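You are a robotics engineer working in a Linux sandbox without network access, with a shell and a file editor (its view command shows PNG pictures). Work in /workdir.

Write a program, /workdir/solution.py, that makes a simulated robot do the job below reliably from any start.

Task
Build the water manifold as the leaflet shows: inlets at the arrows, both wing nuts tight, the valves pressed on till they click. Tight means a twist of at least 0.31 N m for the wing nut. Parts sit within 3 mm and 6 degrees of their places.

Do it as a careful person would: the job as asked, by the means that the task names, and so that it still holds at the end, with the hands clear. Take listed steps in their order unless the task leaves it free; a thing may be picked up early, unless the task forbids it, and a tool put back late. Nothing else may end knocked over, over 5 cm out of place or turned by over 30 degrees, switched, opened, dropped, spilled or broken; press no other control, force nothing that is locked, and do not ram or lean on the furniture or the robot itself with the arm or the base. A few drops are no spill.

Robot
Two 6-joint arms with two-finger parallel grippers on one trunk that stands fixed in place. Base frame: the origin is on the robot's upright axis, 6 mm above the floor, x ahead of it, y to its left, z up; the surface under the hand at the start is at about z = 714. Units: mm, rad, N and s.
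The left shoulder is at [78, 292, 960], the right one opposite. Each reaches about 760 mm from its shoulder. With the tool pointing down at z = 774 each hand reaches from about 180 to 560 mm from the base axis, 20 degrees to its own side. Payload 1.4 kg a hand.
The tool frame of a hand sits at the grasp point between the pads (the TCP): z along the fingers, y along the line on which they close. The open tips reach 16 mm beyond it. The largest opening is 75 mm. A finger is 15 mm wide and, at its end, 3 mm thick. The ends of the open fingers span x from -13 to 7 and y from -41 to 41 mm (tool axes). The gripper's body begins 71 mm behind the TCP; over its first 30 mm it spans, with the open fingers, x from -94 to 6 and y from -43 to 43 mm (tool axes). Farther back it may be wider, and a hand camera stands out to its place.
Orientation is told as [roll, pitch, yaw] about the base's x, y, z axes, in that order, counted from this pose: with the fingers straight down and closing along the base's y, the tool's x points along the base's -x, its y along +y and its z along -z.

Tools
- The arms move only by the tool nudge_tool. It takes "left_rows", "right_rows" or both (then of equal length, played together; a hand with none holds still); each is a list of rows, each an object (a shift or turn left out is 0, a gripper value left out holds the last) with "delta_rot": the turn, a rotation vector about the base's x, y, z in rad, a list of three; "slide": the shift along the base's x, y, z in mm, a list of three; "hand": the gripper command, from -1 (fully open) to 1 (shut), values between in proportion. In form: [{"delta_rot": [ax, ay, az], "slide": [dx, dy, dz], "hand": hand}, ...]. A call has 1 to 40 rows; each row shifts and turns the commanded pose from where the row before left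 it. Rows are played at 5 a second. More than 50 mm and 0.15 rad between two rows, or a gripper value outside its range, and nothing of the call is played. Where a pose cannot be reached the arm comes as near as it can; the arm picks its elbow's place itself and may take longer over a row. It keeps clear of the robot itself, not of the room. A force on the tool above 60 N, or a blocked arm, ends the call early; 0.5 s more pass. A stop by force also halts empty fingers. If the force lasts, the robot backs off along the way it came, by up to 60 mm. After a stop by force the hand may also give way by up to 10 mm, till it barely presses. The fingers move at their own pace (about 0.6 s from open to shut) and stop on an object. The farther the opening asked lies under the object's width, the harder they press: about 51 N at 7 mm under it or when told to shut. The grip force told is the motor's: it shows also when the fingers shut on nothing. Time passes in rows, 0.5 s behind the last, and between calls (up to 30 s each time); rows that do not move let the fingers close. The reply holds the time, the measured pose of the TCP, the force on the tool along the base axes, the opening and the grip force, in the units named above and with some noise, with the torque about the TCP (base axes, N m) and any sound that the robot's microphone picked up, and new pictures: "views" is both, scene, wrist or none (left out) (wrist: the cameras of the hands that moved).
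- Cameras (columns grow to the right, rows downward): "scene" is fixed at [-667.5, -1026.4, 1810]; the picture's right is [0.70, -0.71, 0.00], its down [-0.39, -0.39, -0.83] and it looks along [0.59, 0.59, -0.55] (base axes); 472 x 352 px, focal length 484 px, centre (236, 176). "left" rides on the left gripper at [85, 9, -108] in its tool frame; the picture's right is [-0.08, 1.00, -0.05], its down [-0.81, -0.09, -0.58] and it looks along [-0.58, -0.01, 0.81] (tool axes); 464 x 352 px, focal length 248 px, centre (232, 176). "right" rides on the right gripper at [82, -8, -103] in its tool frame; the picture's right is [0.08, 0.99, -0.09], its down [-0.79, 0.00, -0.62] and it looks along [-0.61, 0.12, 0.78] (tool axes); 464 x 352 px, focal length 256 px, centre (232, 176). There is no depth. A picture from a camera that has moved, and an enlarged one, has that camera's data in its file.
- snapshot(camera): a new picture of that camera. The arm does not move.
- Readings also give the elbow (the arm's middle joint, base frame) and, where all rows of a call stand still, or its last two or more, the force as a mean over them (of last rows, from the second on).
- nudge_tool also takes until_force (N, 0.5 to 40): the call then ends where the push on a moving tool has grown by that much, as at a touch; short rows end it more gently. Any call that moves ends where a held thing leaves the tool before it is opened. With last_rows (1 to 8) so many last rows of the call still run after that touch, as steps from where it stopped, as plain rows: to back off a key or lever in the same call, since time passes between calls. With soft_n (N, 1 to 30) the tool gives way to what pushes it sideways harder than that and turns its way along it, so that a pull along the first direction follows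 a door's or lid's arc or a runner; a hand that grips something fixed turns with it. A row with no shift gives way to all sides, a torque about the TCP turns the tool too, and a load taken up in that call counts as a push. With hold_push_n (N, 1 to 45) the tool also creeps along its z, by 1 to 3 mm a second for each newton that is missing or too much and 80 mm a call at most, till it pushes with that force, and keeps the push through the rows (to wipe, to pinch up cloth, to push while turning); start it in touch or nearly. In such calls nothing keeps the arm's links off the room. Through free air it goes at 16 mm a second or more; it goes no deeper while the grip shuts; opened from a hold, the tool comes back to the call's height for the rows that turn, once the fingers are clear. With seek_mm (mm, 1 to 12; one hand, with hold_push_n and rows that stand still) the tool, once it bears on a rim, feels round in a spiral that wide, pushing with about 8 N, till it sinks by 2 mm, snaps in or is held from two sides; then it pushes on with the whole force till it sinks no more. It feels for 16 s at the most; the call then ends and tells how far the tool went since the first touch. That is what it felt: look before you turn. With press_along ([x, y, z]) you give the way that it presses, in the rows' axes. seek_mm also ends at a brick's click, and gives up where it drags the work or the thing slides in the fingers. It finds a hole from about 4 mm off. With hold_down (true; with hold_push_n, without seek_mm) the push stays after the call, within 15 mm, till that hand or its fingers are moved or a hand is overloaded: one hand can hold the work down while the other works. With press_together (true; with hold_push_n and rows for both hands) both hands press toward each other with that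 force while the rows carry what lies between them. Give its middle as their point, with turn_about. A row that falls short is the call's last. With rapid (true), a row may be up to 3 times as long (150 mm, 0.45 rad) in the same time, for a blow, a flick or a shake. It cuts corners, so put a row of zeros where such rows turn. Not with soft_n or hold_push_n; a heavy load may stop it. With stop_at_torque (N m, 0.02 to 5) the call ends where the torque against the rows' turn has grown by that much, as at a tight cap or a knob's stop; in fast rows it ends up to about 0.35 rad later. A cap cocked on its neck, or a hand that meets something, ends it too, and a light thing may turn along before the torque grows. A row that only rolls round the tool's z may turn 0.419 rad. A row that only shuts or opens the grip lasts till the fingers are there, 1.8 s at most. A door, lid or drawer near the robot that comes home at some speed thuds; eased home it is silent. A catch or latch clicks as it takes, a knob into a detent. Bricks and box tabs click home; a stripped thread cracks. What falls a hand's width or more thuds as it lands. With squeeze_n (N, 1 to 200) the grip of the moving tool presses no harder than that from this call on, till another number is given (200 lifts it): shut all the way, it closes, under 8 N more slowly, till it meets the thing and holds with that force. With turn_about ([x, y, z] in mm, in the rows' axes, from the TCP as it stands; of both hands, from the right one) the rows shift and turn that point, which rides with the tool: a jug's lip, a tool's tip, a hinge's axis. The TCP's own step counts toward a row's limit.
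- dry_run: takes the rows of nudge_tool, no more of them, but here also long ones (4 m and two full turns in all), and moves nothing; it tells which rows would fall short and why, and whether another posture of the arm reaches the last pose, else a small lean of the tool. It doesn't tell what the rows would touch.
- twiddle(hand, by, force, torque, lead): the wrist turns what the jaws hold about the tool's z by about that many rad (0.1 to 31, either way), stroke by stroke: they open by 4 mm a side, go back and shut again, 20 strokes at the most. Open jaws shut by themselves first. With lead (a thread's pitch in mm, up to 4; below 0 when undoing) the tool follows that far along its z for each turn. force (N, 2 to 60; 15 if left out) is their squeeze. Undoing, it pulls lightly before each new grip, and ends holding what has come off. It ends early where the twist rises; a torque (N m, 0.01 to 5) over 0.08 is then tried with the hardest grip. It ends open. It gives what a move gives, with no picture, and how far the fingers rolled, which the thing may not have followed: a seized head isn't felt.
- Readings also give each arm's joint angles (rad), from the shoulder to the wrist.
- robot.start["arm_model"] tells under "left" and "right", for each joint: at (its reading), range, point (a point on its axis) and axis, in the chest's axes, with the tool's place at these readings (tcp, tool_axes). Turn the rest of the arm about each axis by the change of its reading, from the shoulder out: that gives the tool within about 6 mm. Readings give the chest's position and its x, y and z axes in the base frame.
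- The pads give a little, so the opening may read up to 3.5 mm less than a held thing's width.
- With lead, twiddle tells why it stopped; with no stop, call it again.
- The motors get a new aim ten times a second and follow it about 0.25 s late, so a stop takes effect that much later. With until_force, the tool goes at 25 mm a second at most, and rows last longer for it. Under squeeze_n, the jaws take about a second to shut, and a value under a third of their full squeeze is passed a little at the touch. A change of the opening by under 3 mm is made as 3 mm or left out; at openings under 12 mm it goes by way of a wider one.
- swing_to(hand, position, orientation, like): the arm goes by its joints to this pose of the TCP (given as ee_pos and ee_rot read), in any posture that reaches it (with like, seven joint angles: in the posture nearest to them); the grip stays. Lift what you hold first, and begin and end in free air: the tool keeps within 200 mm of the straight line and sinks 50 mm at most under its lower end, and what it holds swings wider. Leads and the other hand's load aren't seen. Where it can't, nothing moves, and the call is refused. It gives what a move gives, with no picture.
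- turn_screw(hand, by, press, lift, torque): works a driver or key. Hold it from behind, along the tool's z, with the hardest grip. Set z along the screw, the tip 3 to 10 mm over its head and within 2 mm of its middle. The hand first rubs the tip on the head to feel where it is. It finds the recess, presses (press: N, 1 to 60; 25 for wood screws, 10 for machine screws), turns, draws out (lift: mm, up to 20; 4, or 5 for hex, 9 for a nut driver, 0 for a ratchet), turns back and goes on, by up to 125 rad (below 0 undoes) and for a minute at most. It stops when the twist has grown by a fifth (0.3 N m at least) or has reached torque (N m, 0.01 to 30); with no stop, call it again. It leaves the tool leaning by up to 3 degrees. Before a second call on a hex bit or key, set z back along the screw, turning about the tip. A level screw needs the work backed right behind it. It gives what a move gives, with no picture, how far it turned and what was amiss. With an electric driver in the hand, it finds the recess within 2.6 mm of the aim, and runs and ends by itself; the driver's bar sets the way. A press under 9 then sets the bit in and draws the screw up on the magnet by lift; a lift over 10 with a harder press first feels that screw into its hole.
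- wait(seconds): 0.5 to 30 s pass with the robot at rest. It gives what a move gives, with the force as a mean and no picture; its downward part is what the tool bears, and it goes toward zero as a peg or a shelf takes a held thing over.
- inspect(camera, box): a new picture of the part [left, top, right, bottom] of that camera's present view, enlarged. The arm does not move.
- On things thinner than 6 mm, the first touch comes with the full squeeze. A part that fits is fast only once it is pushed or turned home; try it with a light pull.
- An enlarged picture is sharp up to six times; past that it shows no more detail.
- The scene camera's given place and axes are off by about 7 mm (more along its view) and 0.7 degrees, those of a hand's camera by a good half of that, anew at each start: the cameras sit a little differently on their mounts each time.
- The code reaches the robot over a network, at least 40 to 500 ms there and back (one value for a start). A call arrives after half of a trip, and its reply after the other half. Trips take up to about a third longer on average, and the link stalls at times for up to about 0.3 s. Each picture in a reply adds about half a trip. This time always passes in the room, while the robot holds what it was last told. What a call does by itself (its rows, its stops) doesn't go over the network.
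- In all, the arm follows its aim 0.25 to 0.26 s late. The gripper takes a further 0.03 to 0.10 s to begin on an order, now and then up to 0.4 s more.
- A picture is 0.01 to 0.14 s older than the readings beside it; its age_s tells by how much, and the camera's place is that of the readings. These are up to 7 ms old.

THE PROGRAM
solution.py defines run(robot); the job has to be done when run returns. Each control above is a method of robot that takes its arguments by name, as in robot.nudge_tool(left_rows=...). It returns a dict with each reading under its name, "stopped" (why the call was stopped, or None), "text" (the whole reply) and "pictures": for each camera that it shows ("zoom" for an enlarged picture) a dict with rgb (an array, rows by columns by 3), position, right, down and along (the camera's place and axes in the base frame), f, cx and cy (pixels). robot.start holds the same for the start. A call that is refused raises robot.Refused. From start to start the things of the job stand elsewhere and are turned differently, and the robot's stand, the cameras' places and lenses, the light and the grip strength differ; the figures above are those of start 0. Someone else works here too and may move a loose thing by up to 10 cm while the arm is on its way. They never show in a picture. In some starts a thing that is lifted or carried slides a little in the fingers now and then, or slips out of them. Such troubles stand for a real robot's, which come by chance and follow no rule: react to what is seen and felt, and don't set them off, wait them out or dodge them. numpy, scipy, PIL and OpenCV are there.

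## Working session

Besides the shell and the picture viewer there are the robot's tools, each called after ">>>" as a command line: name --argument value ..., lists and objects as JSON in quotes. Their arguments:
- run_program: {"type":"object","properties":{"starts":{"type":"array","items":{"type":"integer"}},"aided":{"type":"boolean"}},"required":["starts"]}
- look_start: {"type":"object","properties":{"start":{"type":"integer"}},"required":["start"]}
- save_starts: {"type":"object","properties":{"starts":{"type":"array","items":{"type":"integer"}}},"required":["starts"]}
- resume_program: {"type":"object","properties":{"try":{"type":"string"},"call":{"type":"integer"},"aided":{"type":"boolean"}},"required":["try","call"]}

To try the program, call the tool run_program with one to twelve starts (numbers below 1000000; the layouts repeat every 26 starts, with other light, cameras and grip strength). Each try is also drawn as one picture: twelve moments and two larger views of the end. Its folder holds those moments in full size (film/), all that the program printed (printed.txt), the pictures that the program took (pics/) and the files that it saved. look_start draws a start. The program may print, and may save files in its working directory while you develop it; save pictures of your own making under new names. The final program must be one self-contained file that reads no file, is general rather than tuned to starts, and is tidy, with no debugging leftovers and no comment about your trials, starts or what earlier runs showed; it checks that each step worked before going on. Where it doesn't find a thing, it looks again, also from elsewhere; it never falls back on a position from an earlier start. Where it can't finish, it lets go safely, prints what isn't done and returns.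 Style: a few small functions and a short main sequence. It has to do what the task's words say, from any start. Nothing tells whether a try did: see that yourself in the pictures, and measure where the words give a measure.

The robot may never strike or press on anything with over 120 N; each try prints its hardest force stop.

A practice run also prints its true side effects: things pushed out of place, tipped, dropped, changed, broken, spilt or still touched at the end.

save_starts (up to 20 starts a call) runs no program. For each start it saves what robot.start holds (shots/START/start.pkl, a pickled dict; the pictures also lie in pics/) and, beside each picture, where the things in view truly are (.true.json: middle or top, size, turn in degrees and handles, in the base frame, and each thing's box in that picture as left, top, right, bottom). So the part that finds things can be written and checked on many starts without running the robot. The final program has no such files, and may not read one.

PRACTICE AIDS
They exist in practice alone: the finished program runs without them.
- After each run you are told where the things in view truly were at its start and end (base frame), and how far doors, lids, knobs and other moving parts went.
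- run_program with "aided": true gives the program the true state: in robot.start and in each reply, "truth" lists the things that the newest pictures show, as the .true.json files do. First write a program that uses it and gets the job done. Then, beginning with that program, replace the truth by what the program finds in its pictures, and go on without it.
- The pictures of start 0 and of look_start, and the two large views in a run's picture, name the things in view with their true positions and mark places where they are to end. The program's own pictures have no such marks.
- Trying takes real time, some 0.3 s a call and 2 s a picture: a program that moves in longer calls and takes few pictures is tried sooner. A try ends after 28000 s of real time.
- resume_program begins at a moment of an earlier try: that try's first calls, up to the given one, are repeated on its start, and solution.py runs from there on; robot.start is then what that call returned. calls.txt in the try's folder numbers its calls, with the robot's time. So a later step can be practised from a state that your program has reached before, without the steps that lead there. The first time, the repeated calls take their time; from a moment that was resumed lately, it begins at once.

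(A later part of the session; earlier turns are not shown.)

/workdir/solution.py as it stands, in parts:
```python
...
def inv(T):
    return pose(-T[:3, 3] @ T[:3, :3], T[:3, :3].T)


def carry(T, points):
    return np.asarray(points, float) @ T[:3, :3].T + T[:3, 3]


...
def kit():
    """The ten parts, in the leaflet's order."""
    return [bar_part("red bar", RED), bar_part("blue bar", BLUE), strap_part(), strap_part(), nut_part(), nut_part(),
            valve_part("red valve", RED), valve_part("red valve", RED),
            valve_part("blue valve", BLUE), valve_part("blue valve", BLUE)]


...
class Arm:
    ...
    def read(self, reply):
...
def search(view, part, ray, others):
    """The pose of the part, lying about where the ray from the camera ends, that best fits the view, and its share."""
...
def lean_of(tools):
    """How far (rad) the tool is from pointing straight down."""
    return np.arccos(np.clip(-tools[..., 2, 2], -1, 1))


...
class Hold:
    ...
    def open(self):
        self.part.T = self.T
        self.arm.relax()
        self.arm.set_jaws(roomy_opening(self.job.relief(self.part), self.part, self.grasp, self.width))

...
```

View /workdir/pics/slow_117865.png

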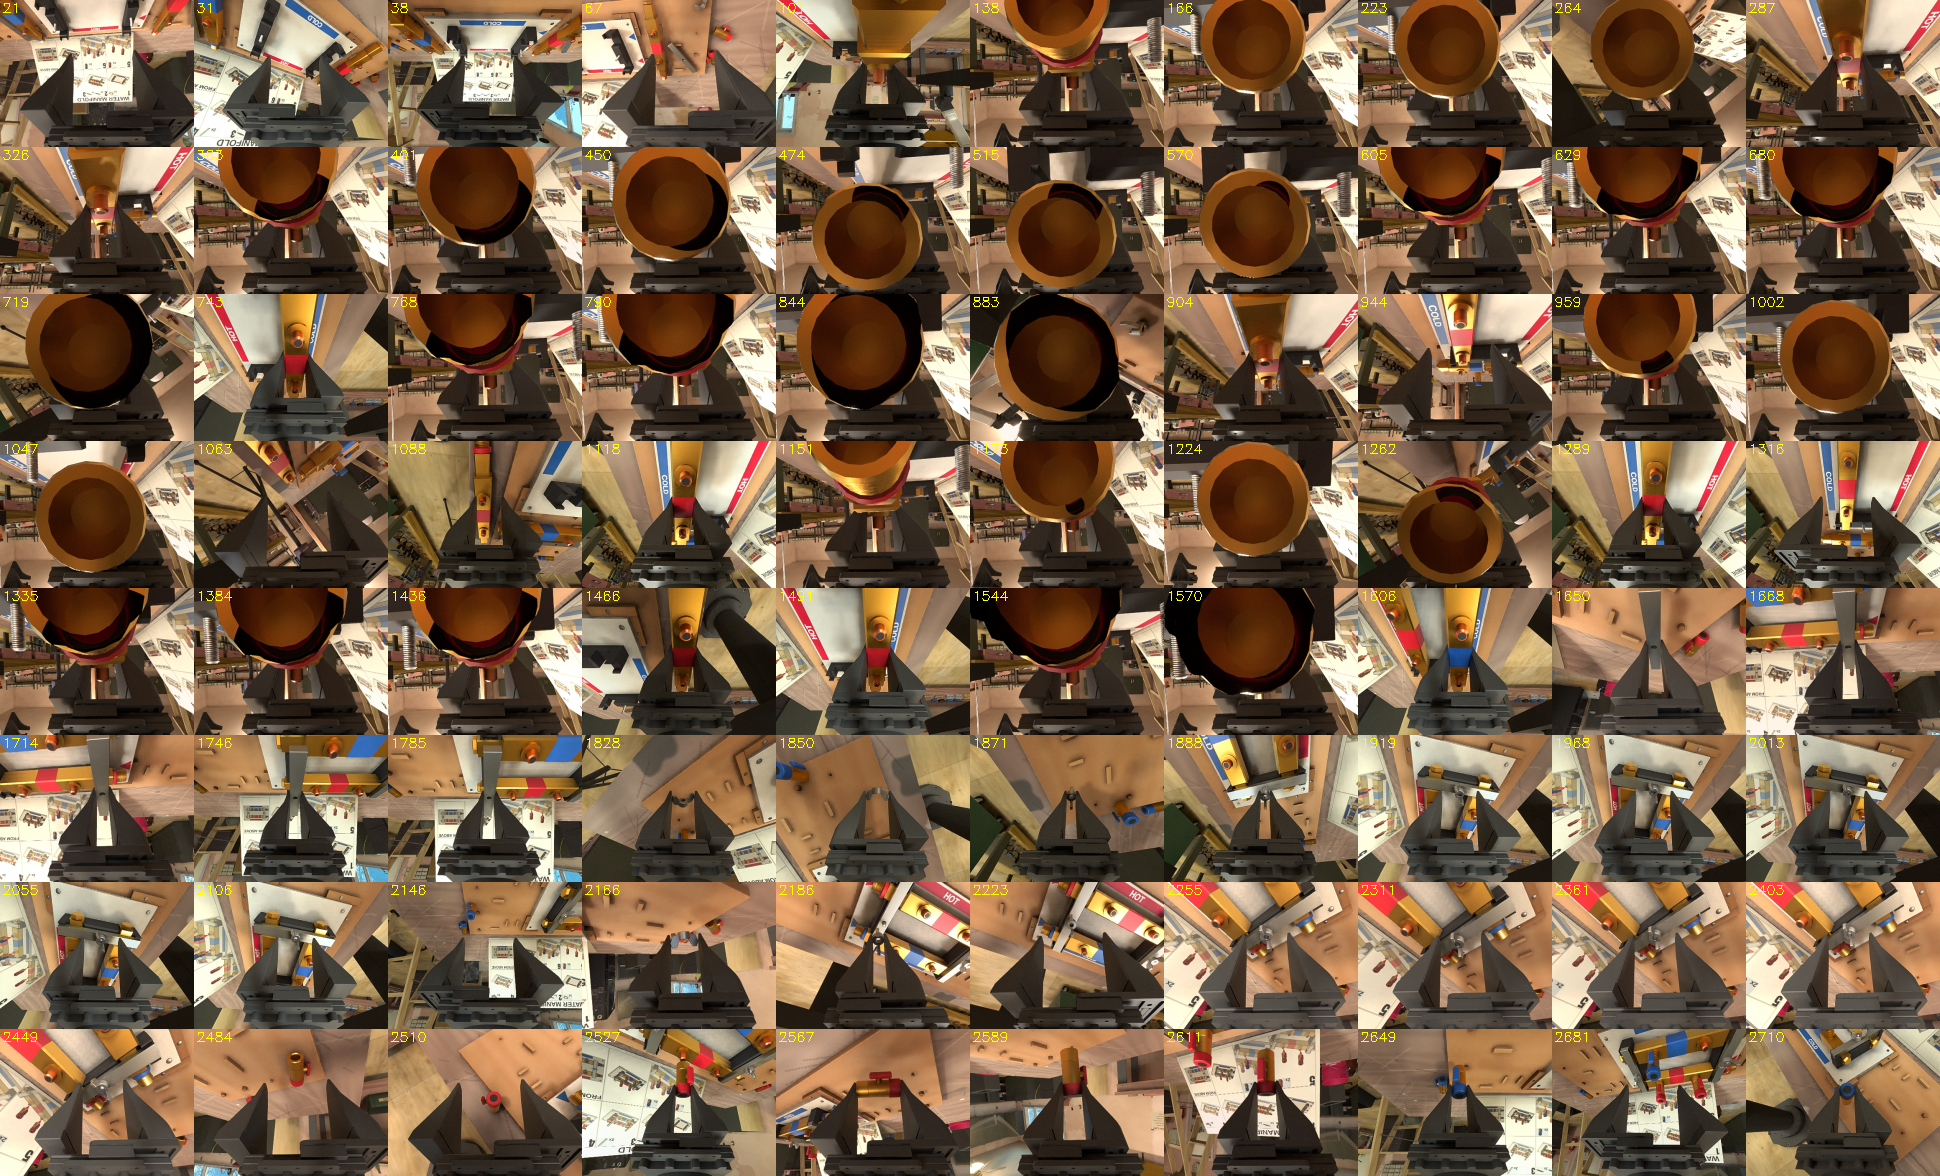

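```bash
cd /workdir && python3 - <<'E'
import glob,re,collections
by=collections.defaultdict(list)
for d in sorted(glob.glob('runs/0[45]*_start*')):
    m=re.match(r'runs/(\d+)_start(\d+)$',d)
    if not m: continue
    try: l=open(d+'/calls.txt').read().strip().split('\n')[-1].split()
    except Exception as e: continue
    by[int(m[2])%26].append(f"{m[1]}:{m[2]}={float(l[1]):.0f}")
for k in sorted(by): print(k,' '.join(by[k][-6:]))
E
sed -n 866,1024p solution.py
```

```text
0 042:0=1941 054:156=2121 059:287534=2252
1 041:1=1732 042:1=2414 049:131=2549 054:157=2297 056:1041=2185 059:580399=2491
2 042:2=1848 055:184=1977 059:76780=2171
3 049:133=3785 052:133=3877 053:133=3561 054:159=2636 056:2083=2473 058:499983=2415
4 042:4=2165 055:186=2568 058:146982=2225
5 041:5=410 042:5=2648 049:135=2877 054:161=2398 056:3125=2520 058:761935=2074
6 042:6=1998 054:162=2115 056:8326=2401 059:194486=2667
7 045:7=2211 046:111=3301 049:137=3028 054:163=3059 056:4167=3480 059:117865=5278
8 046:112=2417 055:190=2043 058:260476=2338
9 046:113=1203 048:113=274 049:139=2573 054:165=2318 056:5209=2365 059:580927=2250
10 046:114=2126 054:166=2508 056:6250=2297 058:532724=2252
11 041:11=1380 042:11=2318 055:193=2353 058:529657=2046
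12 046:116=2507 055:194=2041 059:154868=2268
13 046:117=783 047:117=366 049:143=3050 055:195=2248
14 046:118=2119 055:196=2222
15 041:15=624 042:15=2176 049:145=2630 054:171=2657 056:9375=2357 058:432993=2155
16 046:120=1973 055:198=1867 058:522304=2117
17 041:17=1713 042:17=3236 049:147=2421 054:173=2307 056:7297=2535 059:79395=2471
18 041:18=2897 042:18=2070 049:148=2613 055:200=2457 058:369764=2376
19 040:19=295 041:19=1979 049:149=770 054:175=2197 056:10419=2178 058:76329=2834
20 046:124=2145 055:202=2264 059:537050=2192
21 046:125=2129 054:177=2628 056:11461=2443 059:659485=2161
22 041:22=2008 049:152=3095 055:204=2118 058:196868=2043
23 046:127=2155 055:205=2221 058:736343=1982 059:688529=1814
24 040:24=362 046:128=2239
25 041:25=2020 049:155=2233 050:155=5 051:155=36 056:12505=2078 059:686087=2028


class Relief:
    """How high things stand over the table, on a 1 mm grid."""
    CORNER, CELLS = np.array([-400, -700]), np.array([900, 1400])

    def __init__(self, things):
        self.grown = {0: np.full(self.CELLS, TABLE, np.float32)}
        solids = [carry(T, corners) for shape, T in [FIXTURES, *things] for corners in shape.corners]
        for corners in sorted(solids, key=lambda c: c[:, 2].max()):
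            cells = np.int32(np.round(corners[:, :2] - self.CORNER))
            cv2.fillConvexPoly(self.grown[0], cv2.convexHull(cells[:, ::-1].copy()), corners[:, 2].max())

    def under(self, points, margin):
        """The height of the highest thing within a margin (mm) round each point."""
        if margin not in self.grown:
            disc = cv2.getStructuringElement(cv2.MORPH_ELLIPSE, (2 * margin + 1,) * 2)
            self.grown[margin] = cv2.dilate(self.grown[0], disc)
        cells = np.clip(points[..., :2] - self.CORNER + 0.5, 0, self.CELLS - 1).astype(int)
        return self.grown[margin][cells[..., 0], cells[..., 1]]

    def clearance(self, poses, points, margin):
        """The least height of the points over the relief, at each of the poses."""
        heights = []
        for some in np.array_split(poses, len(poses) // 500 + 1):
            at = points @ some[:, :3, :3].transpose(0, 2, 1) + some[:, None, :3, 3]
            heights.append((at[..., 2] - self.under(at, margin)).min(1))
        return np.concatenate(heights)


def lean_of(tools):
    """How far (rad) the tool is from pointing straight down."""
    return np.arccos(np.clip(-tools[..., 2, 2], -1, 1))


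def awkwardness(arm, relief, tools, width, grace=0):
    """A cost for each tool pose with the jaws round a width.

    It is endless where the pose is out of reach or the hand hits something, by more than the grace (about mm).
    """
    cost, tilt = np.full(len(tools), np.inf), 0.87 if width in (BAR_WIDTH, SHUT) else 0.5
    index = np.flatnonzero((tools[:, 2, 2] < -0.3) & (np.abs(tools[:, 2, 1]) < tilt))
    index = index[arm.leeway(raised(tools[index], HOVER - 6 * grace)) > -grace / 50]
    tools = tools[index]
    leeway, reach = arm.leeway(tools), np.linalg.norm((tools - arm.base)[:, :2, 3], axis=1)
    tight, roomy = (relief.clearance(tools, hand_points(width + PLAY), margin) for margin in (1, 5))
    cost[index] = lean_of(tools) ** 2 + (reach / 600) ** 6 + 10 * np.maximum(0.12 - leeway, 0) + 2 * (roomy < 0)
    cost[index[(leeway < -grace / 50) | (tight < -grace)]] = np.inf
    postures = arm.joints(raised(tools, HOVER))
    for q in arm.shunned:
        cost[index] += 2 * (np.abs(postures - q).max(1) < 0.15)
    return cost


def overlean(part, grasps):
    """The cost of fitting the part with the hand leaning as in these grasps."""
    return (np.maximum(np.degrees(lean_of(grasps)) - part.slant, 0) / 6) ** 2


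def resting_places(part, relief, tries):
    """Free, flat spots for the part: pairs of the pose in which it is let go and that in which it comes to rest."""
    random, places, points = np.random.default_rng(tries), [], part.shape.points[::7]
    for _ in range(tries):
        stance, tilt = part.rests[random.integers(len(part.rests))]
        x, y, yaw = random.triangular(-175, -175, 140), random.uniform(-450, 450), 10 * random.integers(36)
        T = pose((x, y, 0)) @ spin(Z, yaw) @ part.stances[stance]
        T[0, 3] += max(TABLE_EDGE + 25 - carry(T, points)[:, 0].min(), 0)
        at = carry(T, points)
        foot, level = at[:, 2] < 2, floor_at(at).min()
        if (floor_at(at[foot] + np.sign(at[foot]) * 12) == level).all():
            if (relief.under(at, 12) <= level + np.where(foot, 0, at[:, 2])).all():
                tilted = T @ spin(unit(X + random.choice((0, 0, 0.3, -0.3)) * Y), tilt)
                places.append((raised(tilted, level - carry(tilted, points)[:, 2].min()), raised(T, level)))
    return places


class Plan:
    """The least awkward way to bring a part to one of its seats, in up to four moves by either arm.

    places lists the seats, the stopovers, where the part lies now (origin) and resting places. left is the cost of
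    what remains to be done from each place, onward the same for each arm and grasp once the part is in the hand.
    """

    def __init__(self, arms, part, relief, seats, stopovers, effort):
        self.arms, self.part, self.relief = arms, part, relief
        self.seats, self.origin = len(seats), len(seats + stopovers)
        pairs = [(T, T) for T in (*seats, *stopovers, part.T)] + resting_places(part, relief, 25 * effort)
        self.places, self.rests = map(np.array, zip(*pairs))
        self.left = np.where(np.arange(len(pairs)) < self.seats, 0, np.inf)
        putting, taking = self.costs(self.places[:effort]), self.costs(self.rests[self.seats:effort])
        putting[..., :self.seats] += overlean(part, part.grasps)[:, None]
        for _ in range(4):
            self.onward = (putting + self.left[:effort]).min(2)
            self.rate(slice(self.seats, effort), taking)

    def rate(self, some, taking):
        """Work out what is left to do from some of the resting places, given the costs of taking the part there."""
        rests = self.rests[some]
        tipping = 1 - np.vecdot(rests[:, :, 2], self.places[some, :, 2])
        brink = np.clip((TABLE_EDGE + 70 - rests[:, 0, 3]) / 40, 0, 1)
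        ways = (rests[:, None] - self.places[:self.seats]) * (self.part.size, 0, 0, 1)
        risk = 2.5 + 10 * tipping + 1.5 * brink + np.linalg.norm(ways, axis=(2, 3)).min(1) / 300
        self.left[some] = risk + (taking + self.onward[..., None]).min((0, 1))

    def costs(self, places, grace=0):
        """The cost of each arm's holding the part in each grasp at each of the places."""
        part = self.part
        cost = np.zeros((len(self.arms), len(part.grasps), len(places))) + part.costs[:, None]
        for (i, arm), width in itertools.product(enumerate(self.arms), set(part.widths)):
            some = part.widths == width
            tools = (places @ part.grasps[some, None]).reshape(-1, 4, 4)
            cost[i, some] += awkwardness(arm, self.relief, tools, width, grace).reshape(some.sum(), len(places))
        return cost

    def totals(self):
        """The cost of the whole way for each arm and first grasp; those that only just fail are a last resort."""
        strict, lenient = (self.costs(levelled(self.part)[None], grace)[..., 0] for grace in (0, 1.5))
        return np.minimum(strict, lenient + 2) + self.onward

    def cost(self):
        return self.totals().min()

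    def grasp(self, inertia=2):
        """The arm, grasp and width with which to take the part from where it lies, or None."""
        T = levelled(self.part)
        away = [np.abs(arm.joints(raised(T, HOVER) @ self.part.grasps) - arm.q).max(1) for arm in self.arms]
        total = self.totals() + inertia * np.minimum(away, 0.3)
        arm, index = np.unravel_index(total.argmin(), total.shape)
        if total.min() < np.inf:
            return self.arms[arm], inv(self.part.T) @ T @ self.part.grasps[index], self.part.widths[index]

    def destination(self, arm, grasp, width):
        """The number of the place to which to bring the part in the grasp that came about; the seats come first."""
        strict, lenient = (awkwardness(arm, self.relief, self.places @ grasp, width, grace) for grace in (0, 4))
        cost = (np.minimum(strict, lenient + 3) + lenient) / 2
        cost[:self.seats] += overlean(self.part, grasp) / 2
        fresh = [i for i in np.argsort(cost)[:80] if i > self.origin and self.left[i] == np.inf]
        self.rate(fresh, self.costs(self.rests[fresh]))
        cost += np.minimum(np.abs(arm.joints(raised(self.places, HOVER) @ grasp) - arm.q).max(1), 0.25) * 4
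        cost += np.r_[self.left[:self.seats], np.minimum(self.left[self.seats:], 100)]
        cost[self.origin] = 200
        return cost.argmin()


def levelled(part):
    """The part's pose; for a lying wing nut, the nearest one in which it lies with its wings level."""
    T = part.T
    if part.name != "wing nut" or T[2, 2] > 0.7:
        return T
    pitch, tips = 90 if T[2, 2] > -0.25 else 119, carry(T, 12 * Z)
    tips[2] = floor_at(tips) + WING_HEIGHT[pitch] if tips[2] < floor_at(tips) + 12 else tips[2]
    return pose(tips, Z * np.arctan2(T[0, 2], -T[1, 2])) @ spin(X, pitch) @ spin(Z, 180 * (T[2, 1] < 0)) @ pose(-12 * Z)


# ---------------------------------------------------------------- keeping track of the parts

LOOKOUTS = [(-20, -270), (90, -300), (-20, 270), (90, 300), (-120, 330), (0, 460), (200, 330), (-150, 120), (0, 0),
            (-150, -120), (-120, -330), (0, -460), (200, -330)]
```

```bash
cd /workdir && sed -n 1181,1322p solution.py; ls src dev; cat mk.sh
```

```text
class Hold:
    """A part in a hand."""

    def __init__(self, job, arm, part, grasp, width):
        self.job, self.arm, self.part, self.grasp, self.width = job, arm, part, grasp, width

    T = property(lambda self: self.arm.tool @ inv(self.grasp))

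    def check(self):
        """See where the hand is and how the part sits in it: it may have slid or turned, but only between the pads."""
        if self.arm.opening < self.width - 7:
            raise Slipped
        self.job.look(self.arm, [(self.part.shape, self.T), *self.job.placed(self.part)])
        pads = self.grasp @ pose(13 * Z)
        turns = [pads @ spin(Y, angle) @ inv(pads) for angle in range(-24, 25, 8)]
        if self.width == HUB:
            turns += [spin(Z, angle) for angle in (-30, -20, -10, 10, 20, 30)]
        seen = examine(self.job, self.arm, self.part, self.T, turns, 0.58)
        if seen is not None and abs((inv(self.arm.tool) @ seen @ pads)[1, 3]) < 2.5:
            self.grasp = inv(squared(self.part, seen, self.arm.tool[:3, 1])) @ self.arm.tool

    def wiggle(self):
        """Bear down lightly on the part while nudging it round and to and fro."""
        k = np.arange(1, 17)
        swell, none = np.sqrt(np.sin(np.pi * k / 17)), np.zeros(16)
        forces = np.c_[1.5 * swell * np.cos(1.26 * k), 1.5 * swell * np.sin(1.26 * k), -np.minimum(k, 4)]
        self.arm.bear(self.arm.tool, self.T[:3, 3], np.c_[forces, none, none, 300 * swell * np.sin(0.79 * k)])

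    def lower(self, place, wiggles):
        """Let the part down to the place, wiggling where it catches. Returns how far above the place it stays."""
        for _ in range(10):
            before = self.T[2, 3] - place[2, 3]
            self.arm.line(raised(place, max(before - 8, -2)) @ self.grasp, 2, free=False)
            height = self.T[2, 3] - place[2, 3]
            if height < 1.5 or (before - height < 3 and not wiggles):
                break
            if before - height < 3:
                self.wiggle()
                wiggles -= 1
        return height

    def carry_over(self, place, relief):
        """Carry the part towards a spot over the place. Tells whether it was there already."""
        above = hover(relief, place @ self.grasp, self.width)
        there = max(gap(self.arm.tool, above)) < 20
        if not there:
            self.job.travel(self.arm, self.arm.joints(above), self.part, self.grasp)
        return there

    def put_down(self, place, rest):
        self.arm.line(raised(place, 8) @ self.grasp, 6)
        self.lower(place, 0)
        self.let_go(inv(place) @ rest)

    def open(self):
        self.part.T = self.T
        self.arm.relax()
        self.arm.set_jaws(roomy_opening(self.job.relief(self.part), self.part, self.grasp, self.width))

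    def let_go(self, fall=np.eye(4)):
        """Open the jaws, rise, and see where the part has stayed."""
        job, arm, part = self.job, self.arm, self.part
        self.open()
        part.T = part.T @ fall
        if abs(arm.tool[2, 1]) > 0.2:
            arm.line(arm.tool @ pose(-25 * Z), 4)
        arm.line(hover(job.relief(part), arm.tool, 75), 8)
        arm.set_jaws(75)
        job.look(arm, job.placed())
        locate(job, arm, part)


def locate(job, arm, part):
    """Note where a close look shows the part to be. Returns the pose as seen, or None if the part is gone."""
    seen = examine(job, arm, part, part.T, part.turns)
    if seen is None:
        job.lose(part, part.T)
        take_stock(job, arm)
    else:
        seen = squared(part, seen, Z)
        part.T = grounded(part, seen)
    return seen


def roomy_opening(relief, part, grasp, width):
    """How far the jaws can well open round the part where it lies."""
    for opening in (width + 3 * PLAY, width + 2 * PLAY):
        points = hand_points(opening)
        free = relief.clearance((part.T @ grasp)[None], points, 4)[0] > -2
        if free and part.shape.clearance(inv(grasp), points).min() > 2:
            return opening
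    return width + PLAY


def hover(relief, T, opening):
    """A pose well above the tool pose T and above all that stands round it."""
    return raised(T, max(HOVER, 12 - relief.clearance(T[None], hand_points(opening), 10)[0]))


def approach(job, plan):
    """Bring a hand over the part and see it from there. Returns the arm, grasp, width and seen pose, or None."""
    part, seen = plan.part, None
    for inertia in (2, 4, 12, 36, 100):
        if part.T is None or (choice := plan.grasp(inertia)) is None:
            return None
        arm, grasp, width = choice
        opening = roomy_opening(plan.relief, part, grasp, width)
        above = hover(plan.relief, part.T @ grasp, opening)
        arm.set_jaws(opening)
        if seen is not None and max(gap(arm.tool, above)) < 12:
            return arm, grasp, width, seen
        seen = locate(job, arm, part) if job.travel(arm, arm.joints(above)) else None
        if seen is None:
            arm.shunned.append(arm.joints(above))


def take(job, plan):
    """Pick the part up. Returns the hold, or None if that failed."""
    part, found = plan.part, approach(job, plan)
    if found is None:
        return None
    arm, grasp, width, seen = found
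    by_wings, above = width in (WING_SPAN, WING_WIDTH), hover(plan.relief, seen @ grasp, width + PLAY)
    arm.line(raised(seen @ grasp, 24), 6)
    arm.descend(raised(seen @ grasp, 4 * by_wings), 1.5)
    if by_wings:
        arm.line(raised(seen @ grasp, -3), 2, free=False)
    job.lose(part, part.T)
    if gap(arm.tool, seen @ grasp)[0] < 7:
        arm.set_jaws(0, squeeze_n=SQUEEZE if by_wings else 200)
    reached = inv(seen) @ arm.tool
    reached[:3, 3] += grasp[:3, 1] * ((grasp - reached)[:3, 3] @ grasp[:3, 1])
    held = abs(arm.opening - width + 1) < 4
    arm.shunned.append(arm.joints(above))
    if held:
        arm.load = part.weight
    else:
        arm.set_jaws(max(width, arm.opening) + PLAY)
    arm.line(above, 8)
    return Hold(job, arm, part, reached, width) if held else None


dev:
__pycache__
an10.py
an11.py
an12.py
an13.py
an14.py
an15.py
an16.py
an20.py
an21.py
an22.py
an23.py
an24.py
an25.py
an26.py
an27.py
an28.py
an29.py
an30.py
an31.py
an32.py
an33.py
an34.py
an35.py
an36.py
an37.py
an38.py
an39.py
an40.py
an41.py
an42.py
an43.py
an44.py
an45.py
an7.py
an8.py
an9.py
ba0.py
base.py
board2.pkl
boardT.pkl
c10419.pkl
c10419b.pkl
c736.pkl
cal2.pkl
cams0.pkl
dbg.py
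e1.py
e2.py
ed.py
eng.py
fT.pkl
hist.pkl
lag.py
lib.py
m_board.py
m_finger.py
m_parts.py
m_small.py
nv.py
off.py
rec.py
rec2.py
slips.py
t1.py
t10.py
t11.py
t12.py
t13.py
t14.py
t15.py
t16.py
t17.py
t18.py
t19.py
t2.py
t20.py
t21.py
t22.py
t23.py
t24.py
t25.py
t26.py
t27.py
t28.py
t29.py
t3.py
t30.py
t31.py
t32.py
t33.py
t34.py
t35.py
t36.py
t37.py
t38.py
t39.py
t4.py
t40.py
t41.py
t42.py
t5.py
t6.py
t7.py
t8.py
t9.py
tri.py
vw.py

src:
a_geom.py
b_kit.py
c_fit.py
d_arm.py
e_see.py
f_plan.py
g_job.py
h_move.py
x_cal.py
x_dbg.py
x_dither.py
x_dry.py
x_full.py
x_pics.py
x_pulse.py
x_res.py
x_res2.py
x_res3.py
x_survey.py
x_t1.py
x_t2.py
x_t3.py
x_t4.py
x_t5.py
#!/bin/bash
# usage: mk.sh extra parts...  -> solution.py
cd /workdir/src; cat [a-w]_*.py "$@" > /workdir/solution.py; python3 -m py_compile /workdir/solution.py
```

```bash
cd /workdir && grep -n "^def \|^class " solution.py | sed -n 1,80p | tr '\n' ';' | cut -c1-3500; echo; python3 - <<'E'
import re
s=open('/workdir/solution.py').read()
def show(n):
    m=re.search(r'^(@[^\n]*\n)?(def|class) %s\b.*?(?=^(def|class|@|# ---)|\Z)'%n,s,re.S|re.M)
    print(m[0].rstrip()+'\n' if m else 'no '+n)
for n in ('gripper','hand_points','leaning','Part','bar'): show(n)
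E
cat dev/lib.py; cat src/x_dbg.py | head -60; cat runs/059_start117865/pics/166_*.json
```

```text
20:class Trouble(Exception):;24:class Slipped(Trouble):;30:def unit(v):;34:def heading(v):;38:def pose(position=(0, 0, 0), turn=(0, 0, 0)):;46:def spin(axis, degrees):;50:def inv(T):;54:def carry(T, points):;58:def moved(T, step):;63:def raised(T, height):;67:def between(A, B):;72:def gap(A, B):;78:def jacobian_of(pose_at, values):;85:def box(x, y, z):;89:def lathe(profile, x=0, y=0, sides=24):;95:def both(value):;99:class Shape:;165:def along_x(corners):;169:def beam(x, half_width, z, chamfer):;174:def bracket(y):;186:def backboard():;198:def bar(colour):;212:def strap():;216:def wing_nut():;222:def valve(colour):;229:def gripper(opening, material=VAGUE, margin=1.5):;239:def fixtures():;250:def leaflet(material=VAGUE):;256:def leaning(yaw, lean):;261:def pinches(width, places, yaws, leans, depths):;267:def end_pinches(width, middle, rolls, depth):;273:def wing_pinches():;288:class Part:;311:def hand_points(opening):;324:def bar_part(name, colour):;333:def strap_part():;339:def nut_part():;347:def valve_part(name, colour):;359:def kit():;373:class View:;414:def sample(image, pixels):;418:def first_hit(scene, eye, rays):;423:def outline(view, shape, T, others=()):;444:def nearest_edges(view, pixels, normals, change, reach):;456:def fit(view, shape, T, others=(), spread=(10, 0.1), reaches=(8, 5, 3, 2)):;475:def edge_errors(T, view, points, normals, seen):;484:def slide(view, shape, T, reach, others=(), step=1):;509:def joints_at(T):;525:def tool_at(q):;535:def compliance(q, tip):;540:def sag(q):;546:def arc(start, goal, lift=0.0):;553:class Arm:;720:def patches(mask, least):;726:def on_level(view, pixel, z):;731:def lookout(arm, target, distance, yaw=0, lean=-15):;739:def mount_by_fingers(arm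, view):;747:def board_in(arm, view):;760:def orient(arm, view, landmark=BOARD, things=()):;774:def parked(arm):;778:def find_board(arm):;803:def floor_at(points):;807:def near_board(point, margin):;811:def spots(view, part, known):;838:def merit(view, shape, T, share, others):;843:def search(view, part, ray, others):;868:class Relief:;896:def lean_of(tools):;901:def awkwardness(arm, relief, tools, width, grace=0):;920:def overlean(part, grasps):;925:def resting_places(part, relief, tries):;942:class Plan:;1010:def levelled(part):;1026:class Job:;1082:def find_leaflet(job, arm):;1093:def visible(view, part, T, others):;1100:def refit(view, part, T, others, turns, least=None):;1118:def examine(job, arm, part, T, turns, least=None):;1124:def squared(part, T, axis):;1130:def grounded(part, T):;

def gripper(opening, material=VAGUE, margin=1.5):
    """The fingers and the body behind them in the tool's frame, grown by a margin."""
    solids, inner, outer = [(VAGUE, box((-96, 10), both(75), (-43, -100)))], opening / 2 - margin, opening / 2 + margin
    for s in both(1):
        tip, middle, root = (box((x - margin, 5.6 + margin), (s * (inner + 0.3), s * (outer + y)), (z,))
                             for x, y, z in ((-5.6, 2.7, 16 + margin), (-27, 7.8, -12), (-60, 22, -45)))
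        solids += [(material, np.vstack([tip, middle])), (material, np.vstack([middle, root]))]
    return Shape(solids, 2 if material == FINGER else 50)

@functools.cache
def hand_points(opening):
    """Points all over the fingers, the gripper's body, the wrist and the camera, in the tool's frame."""
    points = [box((-97, -70), both(opening / 2 + 50), (-63,)),
              box(np.linspace(-97, 9, 6), np.linspace(-54, 54, 6), (-67,)), box((-97, -44, 9), (-54, 0, 54), (-100,)),
              box((-84, -4), both(38), (-150, -205)), box((62, 92, 122), (-32, 0, 32), (-90, -150))]
    finger = (-5.6, -27, -60, -85), (2.7, 7.8, 22, 22), (0, 1, 3, 3)
    for z in (16, 11, 5, -3, -12, -22, -33, -45, -60):
        back, thick, margin = (np.interp(-z, (-16, 12, 45, 60), values) for values in finger)
        along = np.linspace(back - margin, 5.6 + margin, 3 + int(-back / 20))
        points += [box(along, (s * opening / 2, s * (opening / 2 + thick + margin)), (z,)) for s in both(1)]
    return np.vstack(points)

def leaning(yaw, lean):
    """The tool's turn when it points down, leans forward by lean and faces yaw (degrees)."""
    return spin(Z, yaw) @ spin(Y, -lean) @ pose(turn=DOWN)

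class Part:
    """A loose part.

    It is spotted by its colour at the point mark, and counts as found when that share of its outline shows.
    stances are the ways in which it may lie; rests are those in which it may be left, each with a tilt from which it
    falls into the stance. slant is how far the hand may well lean while it fits the part, turns are those about its
    upright axis that it may make unseen, and blur is how much of a roll about its length its outline fails to show.
    """

    def __init__(self, name, shape, weight, colour, mark, share, stances, grasps, rests, slant=25, turns=(0,), blur=0):
        self.name, self.shape, self.weight, self.colour, self.mark = name, shape, weight, colour, np.array(mark, float)
        centred = [S @ pose(-self.mark) for S in stances]
        self.stances = [raised(S, -carry(S, shape.points)[:, 2].min()) for S in centred]
        low, high = shape.points.min(0), shape.points.max(0)
        self.middle, self.size = (low + high) / 2, np.linalg.norm(high - low)
        free = [g for g in grasps if shape.clearance(inv(g[0]), hand_points(g[1] + PLAY)).min() > 1.5]
        self.grasps, self.widths, self.costs = map(np.array, zip(*free))
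        self.share, self.rests, self.slant, self.blur = share, rests, slant, blur
        self.turns = [spin(Z, turn) for turn in turns]
        self.T, self.fitted, self.astray = None, False, False

def bar(colour):
    solids = [(colour, beam(both(18.1), 15.05, (-0.05, 30.05), 1.8)),
              (BRASS, along_x(lathe([(10.5, -112.2), (10.5, -118.5)], 0, 15, 6))),
              (colour, along_x(lathe([(13, 112.2), (13, 118)], 0, 15))),
              (BRASS, along_x(lathe([(10.5, 118), (10.5, 135)], 0, 15)))]
    for s in both(1):
        body = np.vstack([beam((s * 18.1, s * 80.2), 15, (0, 30), 1.8), box((s * 82,), both(13.2), (1.8, 28.2))])
        solids += [(BRASS, body), (BRASS, beam((s * 82, s * 112.2), 11, (4, 26), 1.4)),
                   (BRASS, lathe([(12, 30), (12, 32)], s * STUB_Y)),
                   (COPPER, lathe([(6.1, 32), (6.1, 45.4), (4.5, 47)], s * STUB_Y)),
                   (BORE, lathe([(3.7, 46), (3.7, 47.05)], s * STUB_Y))]
    return Shape(solids, 2.5)

import glob,sys,pickle,json,os
exec(compile(''.join(open(f).read() for f in sorted(glob.glob('/workdir/src/[a-w]_*.py'))),'src','exec'))
sys.tracebacklimit=3
def show(T): return None if T is None else '[%s]'%' '.join('%.1f'%x for x in np.r_[T[:3,3],Rotation.from_matrix(T[:3,:3]).as_euler('xyz',degrees=True)])
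def diff(A,B): return None if B is None else '[%s]'%' '.join('%.1f'%x for x in between(A,B)*[1,1,1,57.3,57.3,57.3])
def pic(run,name):
    d=json.load(open('/workdir/runs/%s/pics/%s.json'%(run,name))); d['rgb']=cv2.imread('/workdir/runs/%s/pics/%s.png'%(run,name))[...,::-1].copy()
    return d,pose(d['position'],Rotation.from_matrix(np.c_[d['right'],d['down'],d['along']]).as_matrix())
def draw(view,sh,T,others,name=''):
    im=((view.rgb/255.)**.6*255).astype(np.uint8)
    idx,px,nm,ch=outline(view,sh,T,others); off,tr=nearest_edges(view,px,nm,ch,3) if len(idx) else ([],[])
    for p,o,t in zip(px,off,tr): cv2.circle(im,tuple(np.round(p*16).astype(int)),12,(0,255,0) if abs(o)<2 and t>0.2 else (255,0,255),-1,cv2.LINE_AA,4)
    c=np.clip(view.project(carry(T,9*Z)).astype(int),100,view.size-100); im=im[c[1]-100:c[1]+100,c[0]-100:c[0]+100].copy()
    return cv2.putText(im,name,(3,12),0,0.45,(255,255,0),1)[...,::-1]
def sheet(ims,cols):
    ims=ims+[ims[0]*0]*(-len(ims)%cols); cv2.imwrite('/workdir/pics/m.png',np.vstack([np.hstack(ims[i:i+cols]) for i in range(0,len(ims),cols)]))


# ---- development hooks
import sys; sys.path.insert(0,'/workdir/dev')
from dbg import *
RB=[None]; NP=[0]
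def show(T): return None if T is None else '[%s]'%' '.join('%.1f'%x for x in np.r_[T[:3,3],Rotation.from_matrix(T[:3,:3]).as_euler('xyz',degrees=True)])
def diff(A,B): return None if B is None else '[%s]'%' '.join('%.1f'%x for x in between(A,B)*[1,1,1,57.3,57.3,57.3])
def say(*a): note('#%d t%.0f'%(RB[0].n,RB[0].t),*a)
def overlay(view,items,others,name):
    im=((view.rgb/255.)**.7*255).astype(np.uint8)
    for sh,T in items:
        idx,px,nm,ch=outline(view,sh,T,others)
        if not len(idx): continue
        off,tr=nearest_edges(view,px,nm,ch,3)
        for p,o,t in zip(px,off,tr): cv2.circle(im,tuple(np.round(p*16).astype(int)),10,(0,255,0) if abs(o)<1.5 and t>0.2 else (255,0,255),-1,cv2.LINE_AA,4)
    NP[0]+=1; cv2.putText(im,'%d %s'%(RB[0].n,name),(3,12),0,0.45,(255,255,0),1); os.makedirs('o',exist_ok=True); cv2.imwrite('o/%04d_%04d.jpg'%(RB[0].n,NP[0]),im[...,::-1])
def hook(name,after):
    f=globals()[name]
    def g(*a,**k):
        r=f(*a,**k); after(r,*a,**k); return r
    globals()[name]=g
def vkeep(view,part,T,others,**k): keep('v%04d'%RB[0].n,dict(rgb=view.rgb,f=view.f,cx=view.centre[0]+.5,cy=view.centre[1]+.5,camera=view.camera,part=part.name,T=T,tool=others[0][1],opening=JOB[0].busy.opening,placed=[(p.name,p.T) for p in JOB[0].parts if p.T is not None and p is not part],**k))
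def _search(r,view,part,ray,others):
    say('search',part.name,show(r[0]),'%.2f vis %.2f'%(r[1],visible(view,part,r[0],others))); overlay(view,[(part.shape,r[0])],others,'search %s %.2f'%(part.name,r[1])); vkeep(view,part,r[0],others,ray=ray)
def _refit(r,view,part,T,others,turns,least=None):
    R=T if r is None else r; q=fit(view.shrunk(21/np.sqrt(part.size),carry(R,part.middle)),part.shape,R,others,(3,.1),(2,))[1]
    if sys._getframe(2).f_code.co_name!='take_stock' or r is None: say('refit',part.name,show(r),'d',diff(T,r),'%.2f'%q); overlay(view,[(part.shape,R)],others,'refit %s %.2f'%(part.name,q)); vkeep(view,part,T,others)
hook('search',_search); hook('refit',_refit)
hook('orient',lambda r,arm,view,lm=BOARD,others=():(r or lm is not BOARD or say('sight failed'),(r or lm is BOARD) and overlay(view,[lm],[(gripper(arm.opening),arm.tool),*[o for o in others if o[0] is not lm[0]]],'board %s'%r)))
_learn=Arm.learn
CAL=[]
def learn(self,true,seen,inf): say('sight' if true[2,3]==0 else 'BYBAR',self.side,diff(true,seen)); CAL.append(dict(n=RB[0].n,side=self.side,motors=self.motors,slack=self.slack,camera=inv(seen)@self.camera,inf=inf,mount=self.mount.copy(),base=self.base,errors=self.errors,load=self.load,joints=self.reply[self.side+'_joint angles'])); _learn(self,true,seen,inf)
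Arm.learn=learn
JOB=[None]
def checkpoint(job,name):
    arms=[{k:v for k,v in a.__dict__.items() if k not in('robot','lens')}|dict(lens=dict(rgb=a.lens.rgb,f=a.lens.f,cx=a.lens.centre[0]+.5,cy=a.lens.centre[1]+.5)) for a in job.arms]
    keep('cp_'+name,dict(arms=arms,parts=[(p.T,p.fitted) for p in job.parts],leaflet=job.leaflet[1],busy=job.arms.index(job.busy),n=RB[0].n))
def restore(rb,path):
    d=pickle.load(open(path,'rb')); job=Job.__new__(Job); job.parts=kit(); job.arms=[]
    for a in d['arms']: A=Arm.__new__(Arm); A.__dict__.update(a,robot=rb,lens=View(a['lens'],np.eye(4))); job.arms.append(A)
    for p,(T,f) in zip(job.parts,d['parts'] if '/037' not in path else d['parts'][1::-1]+d['parts'][2:]): p.T,p.fitted=T,f
    job.leaflet=leaflet(),d['leaflet']; job.busy=job.arms[d['busy']]; job.lost={}; rb.n=d['n']; JOB[0]=job; return job
REC=[]
_play=Arm.play
def play(self,aims,hand=None,**o):
    r=_play(self,aims,hand,**o); REC.append(dict(n=RB[0].n,side=self.side,cmd=joints_at(self.aim),q=self.motors,F=self.force,M=np.array(self.reply[self.side+'_ft_torque']),ok=r,tool=self.tool,o=o))
    return r
Arm.play=play
def jac(q):
    T=tool_at(q); return np.array([between(T,tool_at(q+d)) for d in np.eye(6)*1e-5]).T*1e5
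def state(arm,tag,ref=None):
    M=np.array(arm.reply[arm.side+'_ft_torque']); say(tag,show(arm.tool) if ref is None else diff(ref,arm.tool),'F',arm.force,'M',M,'lag',(joints_at(arm.aim)-arm.motors)*1000//1,'tau',jac(arm.motors).T@np.r_[arm.force/1000,M],'o',arm.opening)
_read=Arm.read
def read(self,reply):
    _read(self,reply); ex=[l for l in reply['text'].split('\n') if l and not l.startswith(('t:','left_','right_','chest','right joints','left joints','stops so far'))]
    if ex and RB[0].n: say('TEXT',' | '.join(ex).replace('; the commanded pose is now the measured one','').replace(', approached as far as the arm can','')[:300],[k for k in reply if 'sound' in k])
Arm.read=read
{"position": [570.8, 88.1, 829.0], "right": [0.9955, 0.0582, 0.074], "down": [-0.0752, 0.0178, 0.9971], "along": [0.0567, -0.9982, 0.0221], "f": 270.7, "cx": 232.0, "cy": 176.0, "age_s": 0.041}
```

```bash
cd /workdir && sed -n 261,272p solution.py; sed -n 324,366p solution.py; grep -n "^CAMERA\|^MOUNT\|^HOVER\|^PLAY" solution.py; cat > dev/an46.py <<'E'
from lib import *
for p in kit()[:9]:
    n=0; rows=[]
    for g,w,c in zip(p.grasps,p.widths,p.costs):
        at=carry(inv(g),p.shape.points)
        d=np.linalg.norm(np.maximum(np.maximum((62,-32,-150)-at,at-(122,32,-90)),0),axis=1).min()
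        lens=np.linalg.norm(at-(84,0,-106),axis=1).min()
        if d<12: rows.append((show(g),round(float(np.degrees(lean_of(g)))),round(float(d),1),round(float(lens)),round(float(c),2)))
    print(p.name,len(p.grasps),len(rows))
    if p.name in('red bar',):
        for r in rows: print('   ',r)
E
cd dev && python3 an46.py
```

```text
def pinches(width, places, yaws, leans, depths):
    """Grasps across a width, as (tool pose, width, cost); the fingertips go a depth past the place."""
    return [(pose(place) @ leaning(yaw, lean) @ pose((depth / 3 - 0.5, 0, depth - 16)), width, 0.5 * i + 0.4 * k)
            for i, place in enumerate(places) for yaw in yaws for lean in leans for k, depth in enumerate(depths)]


def end_pinches(width, middle, rolls, depth):
    """Grasps of a lying part by its two ends."""
    return [(pose(middle * Z) @ spin(Z, roll) @ spin(X, -90) @ tool, width, 2)
            for roll in rolls for tool, _, _ in pinches(width, [(0, 0, 0)], (0, 180), (0,), (depth,))]


def bar_part(name, colour):
    grasps = (pinches(BAR_WIDTH, [(x, 0, 15) for x in (0, 15, -15)], (0, 180), range(-35, 51, 5), (10, 5))
              + pinches(BAR_WIDTH, [(0, 0, 15)], (0, 180), range(140, 221, 10), (2,))
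              + end_pinches(BAR_WIDTH, 15, [*range(-40, 41, 10), *range(140, 221, 10)], 2))
    return Part(name, bar(colour), weight=4, colour=colour, mark=(0, 0, 20), share=0.62, grasps=grasps,
                stances=[spin(X, roll) for roll in (0, 90, -90, 45, -45, 135, -135, 180)],
                rests=[(0, 0)] * 4 + [(0, 35), (0, -35)] * 2 + [(1, 35), (2, -35)], blur=3)


def strap_part():
    grasps = pinches(16, [(x, 0, 5) for x in (0, 15, -15, 30, -30)], (0, 180), range(-35, 51, 5), (3.5, 2, 0.5))
    return Part("strap", strap(), weight=0.8, colour=STEEL, mark=(0, 0, 5), share=0.8, grasps=grasps,
                stances=[np.eye(4), spin(X, 90)], rests=[(0, 0)], blur=9)


def nut_part():
    grasps = pinches(HUB, [(0, 0, 5)], (0, 180), range(-20, 36, 5), (3, 1.5)) + wing_pinches()
    return Part("wing nut", wing_nut(), weight=0.2, colour=STEEL, mark=(0, 0, 9), share=0.55, grasps=grasps,
                stances=[np.eye(4), *(spin(X, 90) @ spin(Z, roll) for roll in (0, 18, -18)), spin(X, 119)],
                rests=[*((0, tilt) for tilt in (15, -15, 30, -30, 22, -22)), (1, 0), (2, 0), (3, 0)],
                slant=18, turns=range(-45, 46, 15))


def valve_part(name, colour):
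    around, sideways = range(0, 360, 15), (-130, -110, -90, -70, 70, 90, 110, 130)
    grasps = (pinches(23.8, [(0, 0, 46), (0, 0, 51)], around, range(-130, 131, 10), (6,))
              + pinches(21.6, [(0, 0, 30), (0, 0, 8)], around, sideways, (6, 3))
              + end_pinches(54, 27, range(0, 360, 10), 7))
    lying = [spin(Y, -tilt) @ spin(Z, side * roll)
             for tilt, roll in ((88, 107), (88, 55), (65, 107), (115, 107)) for side in both(1)]
    return Part(name, valve(colour), weight=1.3, colour=colour, mark=(0, 0, 45), share=0.7, grasps=grasps,
                stances=[np.eye(4), *lying, spin(Y, -88), spin(Y, 180)],
                rests=[(stance, 0) for stance in (0, 0, 0, 0, 0, 1, 2, 3, 4, 9)], turns=around)


def kit():
    """The ten parts, in the leaflet's order."""
    return [bar_part("red bar", RED), bar_part("blue bar", BLUE), strap_part(), strap_part(), nut_part(), nut_part(),
            valve_part("red valve", RED), valve_part("red valve", RED),
            valve_part("blue valve", BLUE), valve_part("blue valve", BLUE)]


BOARD, FIXTURES = (backboard(), np.eye(4)), (fixtures(), np.eye(4))
161:PLAY = 8    # how much wider than a part the jaws open round it
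865:HOVER = 45
red bar 250 26
    ('[-6.2 0.0 17.2 180.0 45.0 180.0]', 45, 5.2, 23, 0.0)
    ('[-8.6 0.0 22.0 180.0 45.0 180.0]', 45, 10.2, 27, 0.4)
    ('[-9.2 0.0 21.2 180.0 50.0 180.0]', 50, 3.8, 26, 0.4)
    ('[5.8 -0.0 18.3 180.0 35.0 -0.0]', 35, 10.0, 32, 0.0)
    ('[6.0 -0.0 17.8 180.0 40.0 -0.0]', 40, 1.2, 20, 0.0)
    ('[8.0 -0.0 22.7 180.0 40.0 -0.0]', 40, 6.2, 25, 0.4)
    ('[8.6 -0.0 22.0 180.0 45.0 -0.0]', 45, 0.0, 14, 0.4)
    ('[9.2 -0.0 21.2 180.0 50.0 -0.0]', 50, 0.0, 9, 0.4)
    ('[9.2 0.0 18.3 180.0 35.0 180.0]', 35, 11.3, 32, 0.5)
    ('[9.0 0.0 17.8 180.0 40.0 180.0]', 40, 2.5, 20, 0.5)
    ('[7.0 0.0 22.7 180.0 40.0 180.0]', 40, 7.5, 26, 0.9)
    ('[6.4 0.0 22.0 180.0 45.0 180.0]', 45, 0.0, 16, 0.9)
    ('[5.8 0.0 21.2 180.0 50.0 180.0]', 50, 0.0, 11, 0.9)
    ('[21.0 -0.0 17.8 180.0 40.0 -0.0]', 40, 10.9, 27, 0.5)
    ('[21.2 -0.0 17.2 180.0 45.0 -0.0]', 45, 3.8, 22, 0.5)
    ('[23.6 -0.0 22.0 180.0 45.0 -0.0]', 45, 8.8, 26, 0.9)
    ('[21.4 -0.0 16.7 180.0 50.0 -0.0]', 50, 0.0, 22, 0.5)
    ('[24.2 -0.0 21.2 180.0 50.0 -0.0]', 50, 2.4, 24, 0.9)
    ('[-21.4 0.0 16.7 180.0 50.0 180.0]', 50, 11.9, 38, 1.0)
    ('[-9.5 -0.0 18.8 180.0 30.0 -0.0]', 30, 12.0, 41, 1.0)
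    ('[-9.2 -0.0 18.3 180.0 35.0 -0.0]', 35, 1.4, 29, 1.0)
    ('[-7.7 -0.0 23.3 180.0 35.0 -0.0]', 35, 6.4, 34, 1.4)
    ('[-7.0 -0.0 22.7 180.0 40.0 -0.0]', 40, 0.0, 23, 1.4)
    ('[9.1 0.0 4.4 0.0 -40.0 0.0]', 140, 9.2, 28, 0.0)
    ('[9.1 10.6 15.0 90.0 0.0 -40.0]', 90, 9.2, 28, 2.0)
    ('[9.1 -10.6 15.0 -90.0 0.0 40.0]', 90, 9.2, 28, 2.0)
blue bar 250 26
strap 540 0
strap 540 0
wing nut 192 0
wing nut 192 0
red valve 1334 0
red valve 1334 0
blue valve 1334 0
```

```bash
cd /workdir && cp solution.py old/solution_059.py && grep -ln "Plan(" dev/*.py | xargs ls -t | head -5; f=$(grep -ln "Plan(" dev/*.py | xargs ls -t | head -1); echo $f; cat $f | head -40; sed -n 99,163p solution.py | grep -n -A9 "def clearance\|def __init__"; sed -n 553,600p solution.py; ls shots | sort -n | tr '\n' ' '; ls shots/7 shots/7/pics
```

```text
dev/t25.py
dev/t24.py
dev/t16.py
dev/t15.py
dev/t10.py
dev/t25.py
exec(open('/workdir/dev/off.py').read()); say=lambda *a:0
import resource
job=restore(RB[0],'/workdir/runs/049_start149/d/cp_0.pkl')
for i,e in((0,200),(4,200),(2,200),(6,200),(2,470)):
    p=job.parts[i]; t=time.time(); pl=Plan(job.arms,p,job.relief(p),seats(job,p),[],e); print(p.name,len(p.grasps),e,'%.1fs'%(time.time()-t),resource.getrusage(0).ru_maxrss//1000,'MB',len(hand_points(24)),pl.cost(),pl.left[pl.left<99].sum())
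4:    def __init__(self, solids, spacing):
5-        self.solids, self.corners, samples = [], [corners for _, corners in solids], []
6-        for material, corners in solids:
7-            hull = ConvexHull(corners)
8-            planes = hull.equations[np.unique(hull.equations.round(4) + 0.0, axis=0, return_index=True)[1]]
9-            middle = (corners.min(0) + corners.max(0)) / 2
10-            self.solids.append((material, planes, middle, np.linalg.norm(corners - middle, axis=1).max()))
11-            for face, k in itertools.product(range(len(hull.simplices)), range(3)):
12-                other = hull.neighbors[face, k]
13-                n1, n2 = hull.equations[face, :3], hull.equations[other, :3]
--
40:    def clearance(self, T, points):
41-        """Distance of each point from the shape, below zero inside; underrated beyond edges."""
42-        points = carry(inv(T), points)
43-        out = np.full(len(points), 30.0)
44-        for _, planes, middle, radius in self.solids:
45-            near = np.flatnonzero(((points - middle) ** 2).sum(1) < (radius + 30) ** 2)
46-            out[near] = np.minimum(out[near], (points[near] @ planes[:, :3].T + planes[:, 3]).max(1))
47-        return out
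48-# ---------------------------------------------------------------- the kit
49-# The job's frame has its origin under the middle of the backboard, x towards the HOT label, y towards the arrows.
class Arm:
    """One arm with its camera. Its poses are in the job's frame, corrected by every sight of the backboard.

    errors holds what is amiss with the shoulder's pose (6), the joints' readings (6) and the camera's turn (3), and
    doubt is their covariance. shunned lists postures that have been tried on the present part.
    """

    def __init__(self, robot, side):
        self.robot, self.side, self.origin = robot, side, np.array([60, 300 * SIDES[side], 960])
        self.shoulder, self.errors, self.slack, self.motors = pose(self.origin), np.zeros(15), 0, None
        self.doubt = np.diag(np.repeat([50, 0.012, 0.1, 0.015, 0.05, 0.006], [3, 2, 1, 3, 3, 3]) ** 2)
        self.friction, self.lead, self.load, self.shunned, self.news = FRICTION.copy(), FRICTION, 0, [], ""
        self.read(robot.start)
        self.aim = self.reading
        picture = robot.start["pictures"][side]
        axes = Rotation.from_matrix(np.c_[picture["right"], picture["down"], picture["along"]]).as_matrix()
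        self.lens = View(picture, np.eye(4))
        self.mount = inv(self.reading) @ pose(picture["position"] - self.origin, axes)

    def read(self, reply):
        self.reply, self.opening = reply, reply[self.side + "_opening"]
        self.force, self.torque = (np.array(reply[self.side + key]) for key in ("_contact_force", "_ft_torque"))
        turn = Rotation.from_euler("xyz", reply[self.side + "_ee_rot"]).as_matrix()
        self.reading = pose(reply[self.side + "_ee_pos"] - self.origin, turn @ DOWN)
        motors = joints_at(self.reading)
        step = motors - (motors if self.motors is None else self.motors)
        self.motors, self.slack = motors, np.clip(self.slack - step, -BACKLASH, BACKLASH)
        drift = (np.abs(step).max() + 0.05) * (5e-7 + 0.0025 * self.errors[6:12] @ self.errors[6:12])
        self.doubt[6:12, 6:12] += np.diag(drift * np.repeat([1, 4], 3))

    def joints_with(self, errors):
        return self.motors + errors[6:12] + sag(self.motors) + self.slack

    def camera_with(self, errors):
        tool = moved(self.shoulder, errors[:6]) @ tool_at(self.joints_with(errors))
        return tool @ pose(turn=errors[12:]) @ self.mount

    base = property(lambda self: moved(self.shoulder, self.errors[:6]))
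    q = property(lambda self: self.joints_with(self.errors))
    tool = property(lambda self: self.base @ tool_at(self.q))
    camera = property(lambda self: self.camera_with(self.errors))

    def joints(self, T):
        return joints_at(inv(self.base) @ T)

    def leeway(self, tools):
        """How far (rad) the joints stay from their ends, and the hand from the robot's body, at each tool pose."""
        tools = inv(self.base) @ tools
0 1 2 3 4 5 6 7 8 9 10 11 12 13 14 15 16 17 18 19 20 21 22 23 24 25 26 27 28 29 52 53 10419 shots/7:
pics
start.pkl

shots/7/pics:
000_left.json
000_left.png
000_left.true.json
000_right.json
000_right.png
000_right.true.json
000_scene.json
000_scene.png
000_scene.true.json
```

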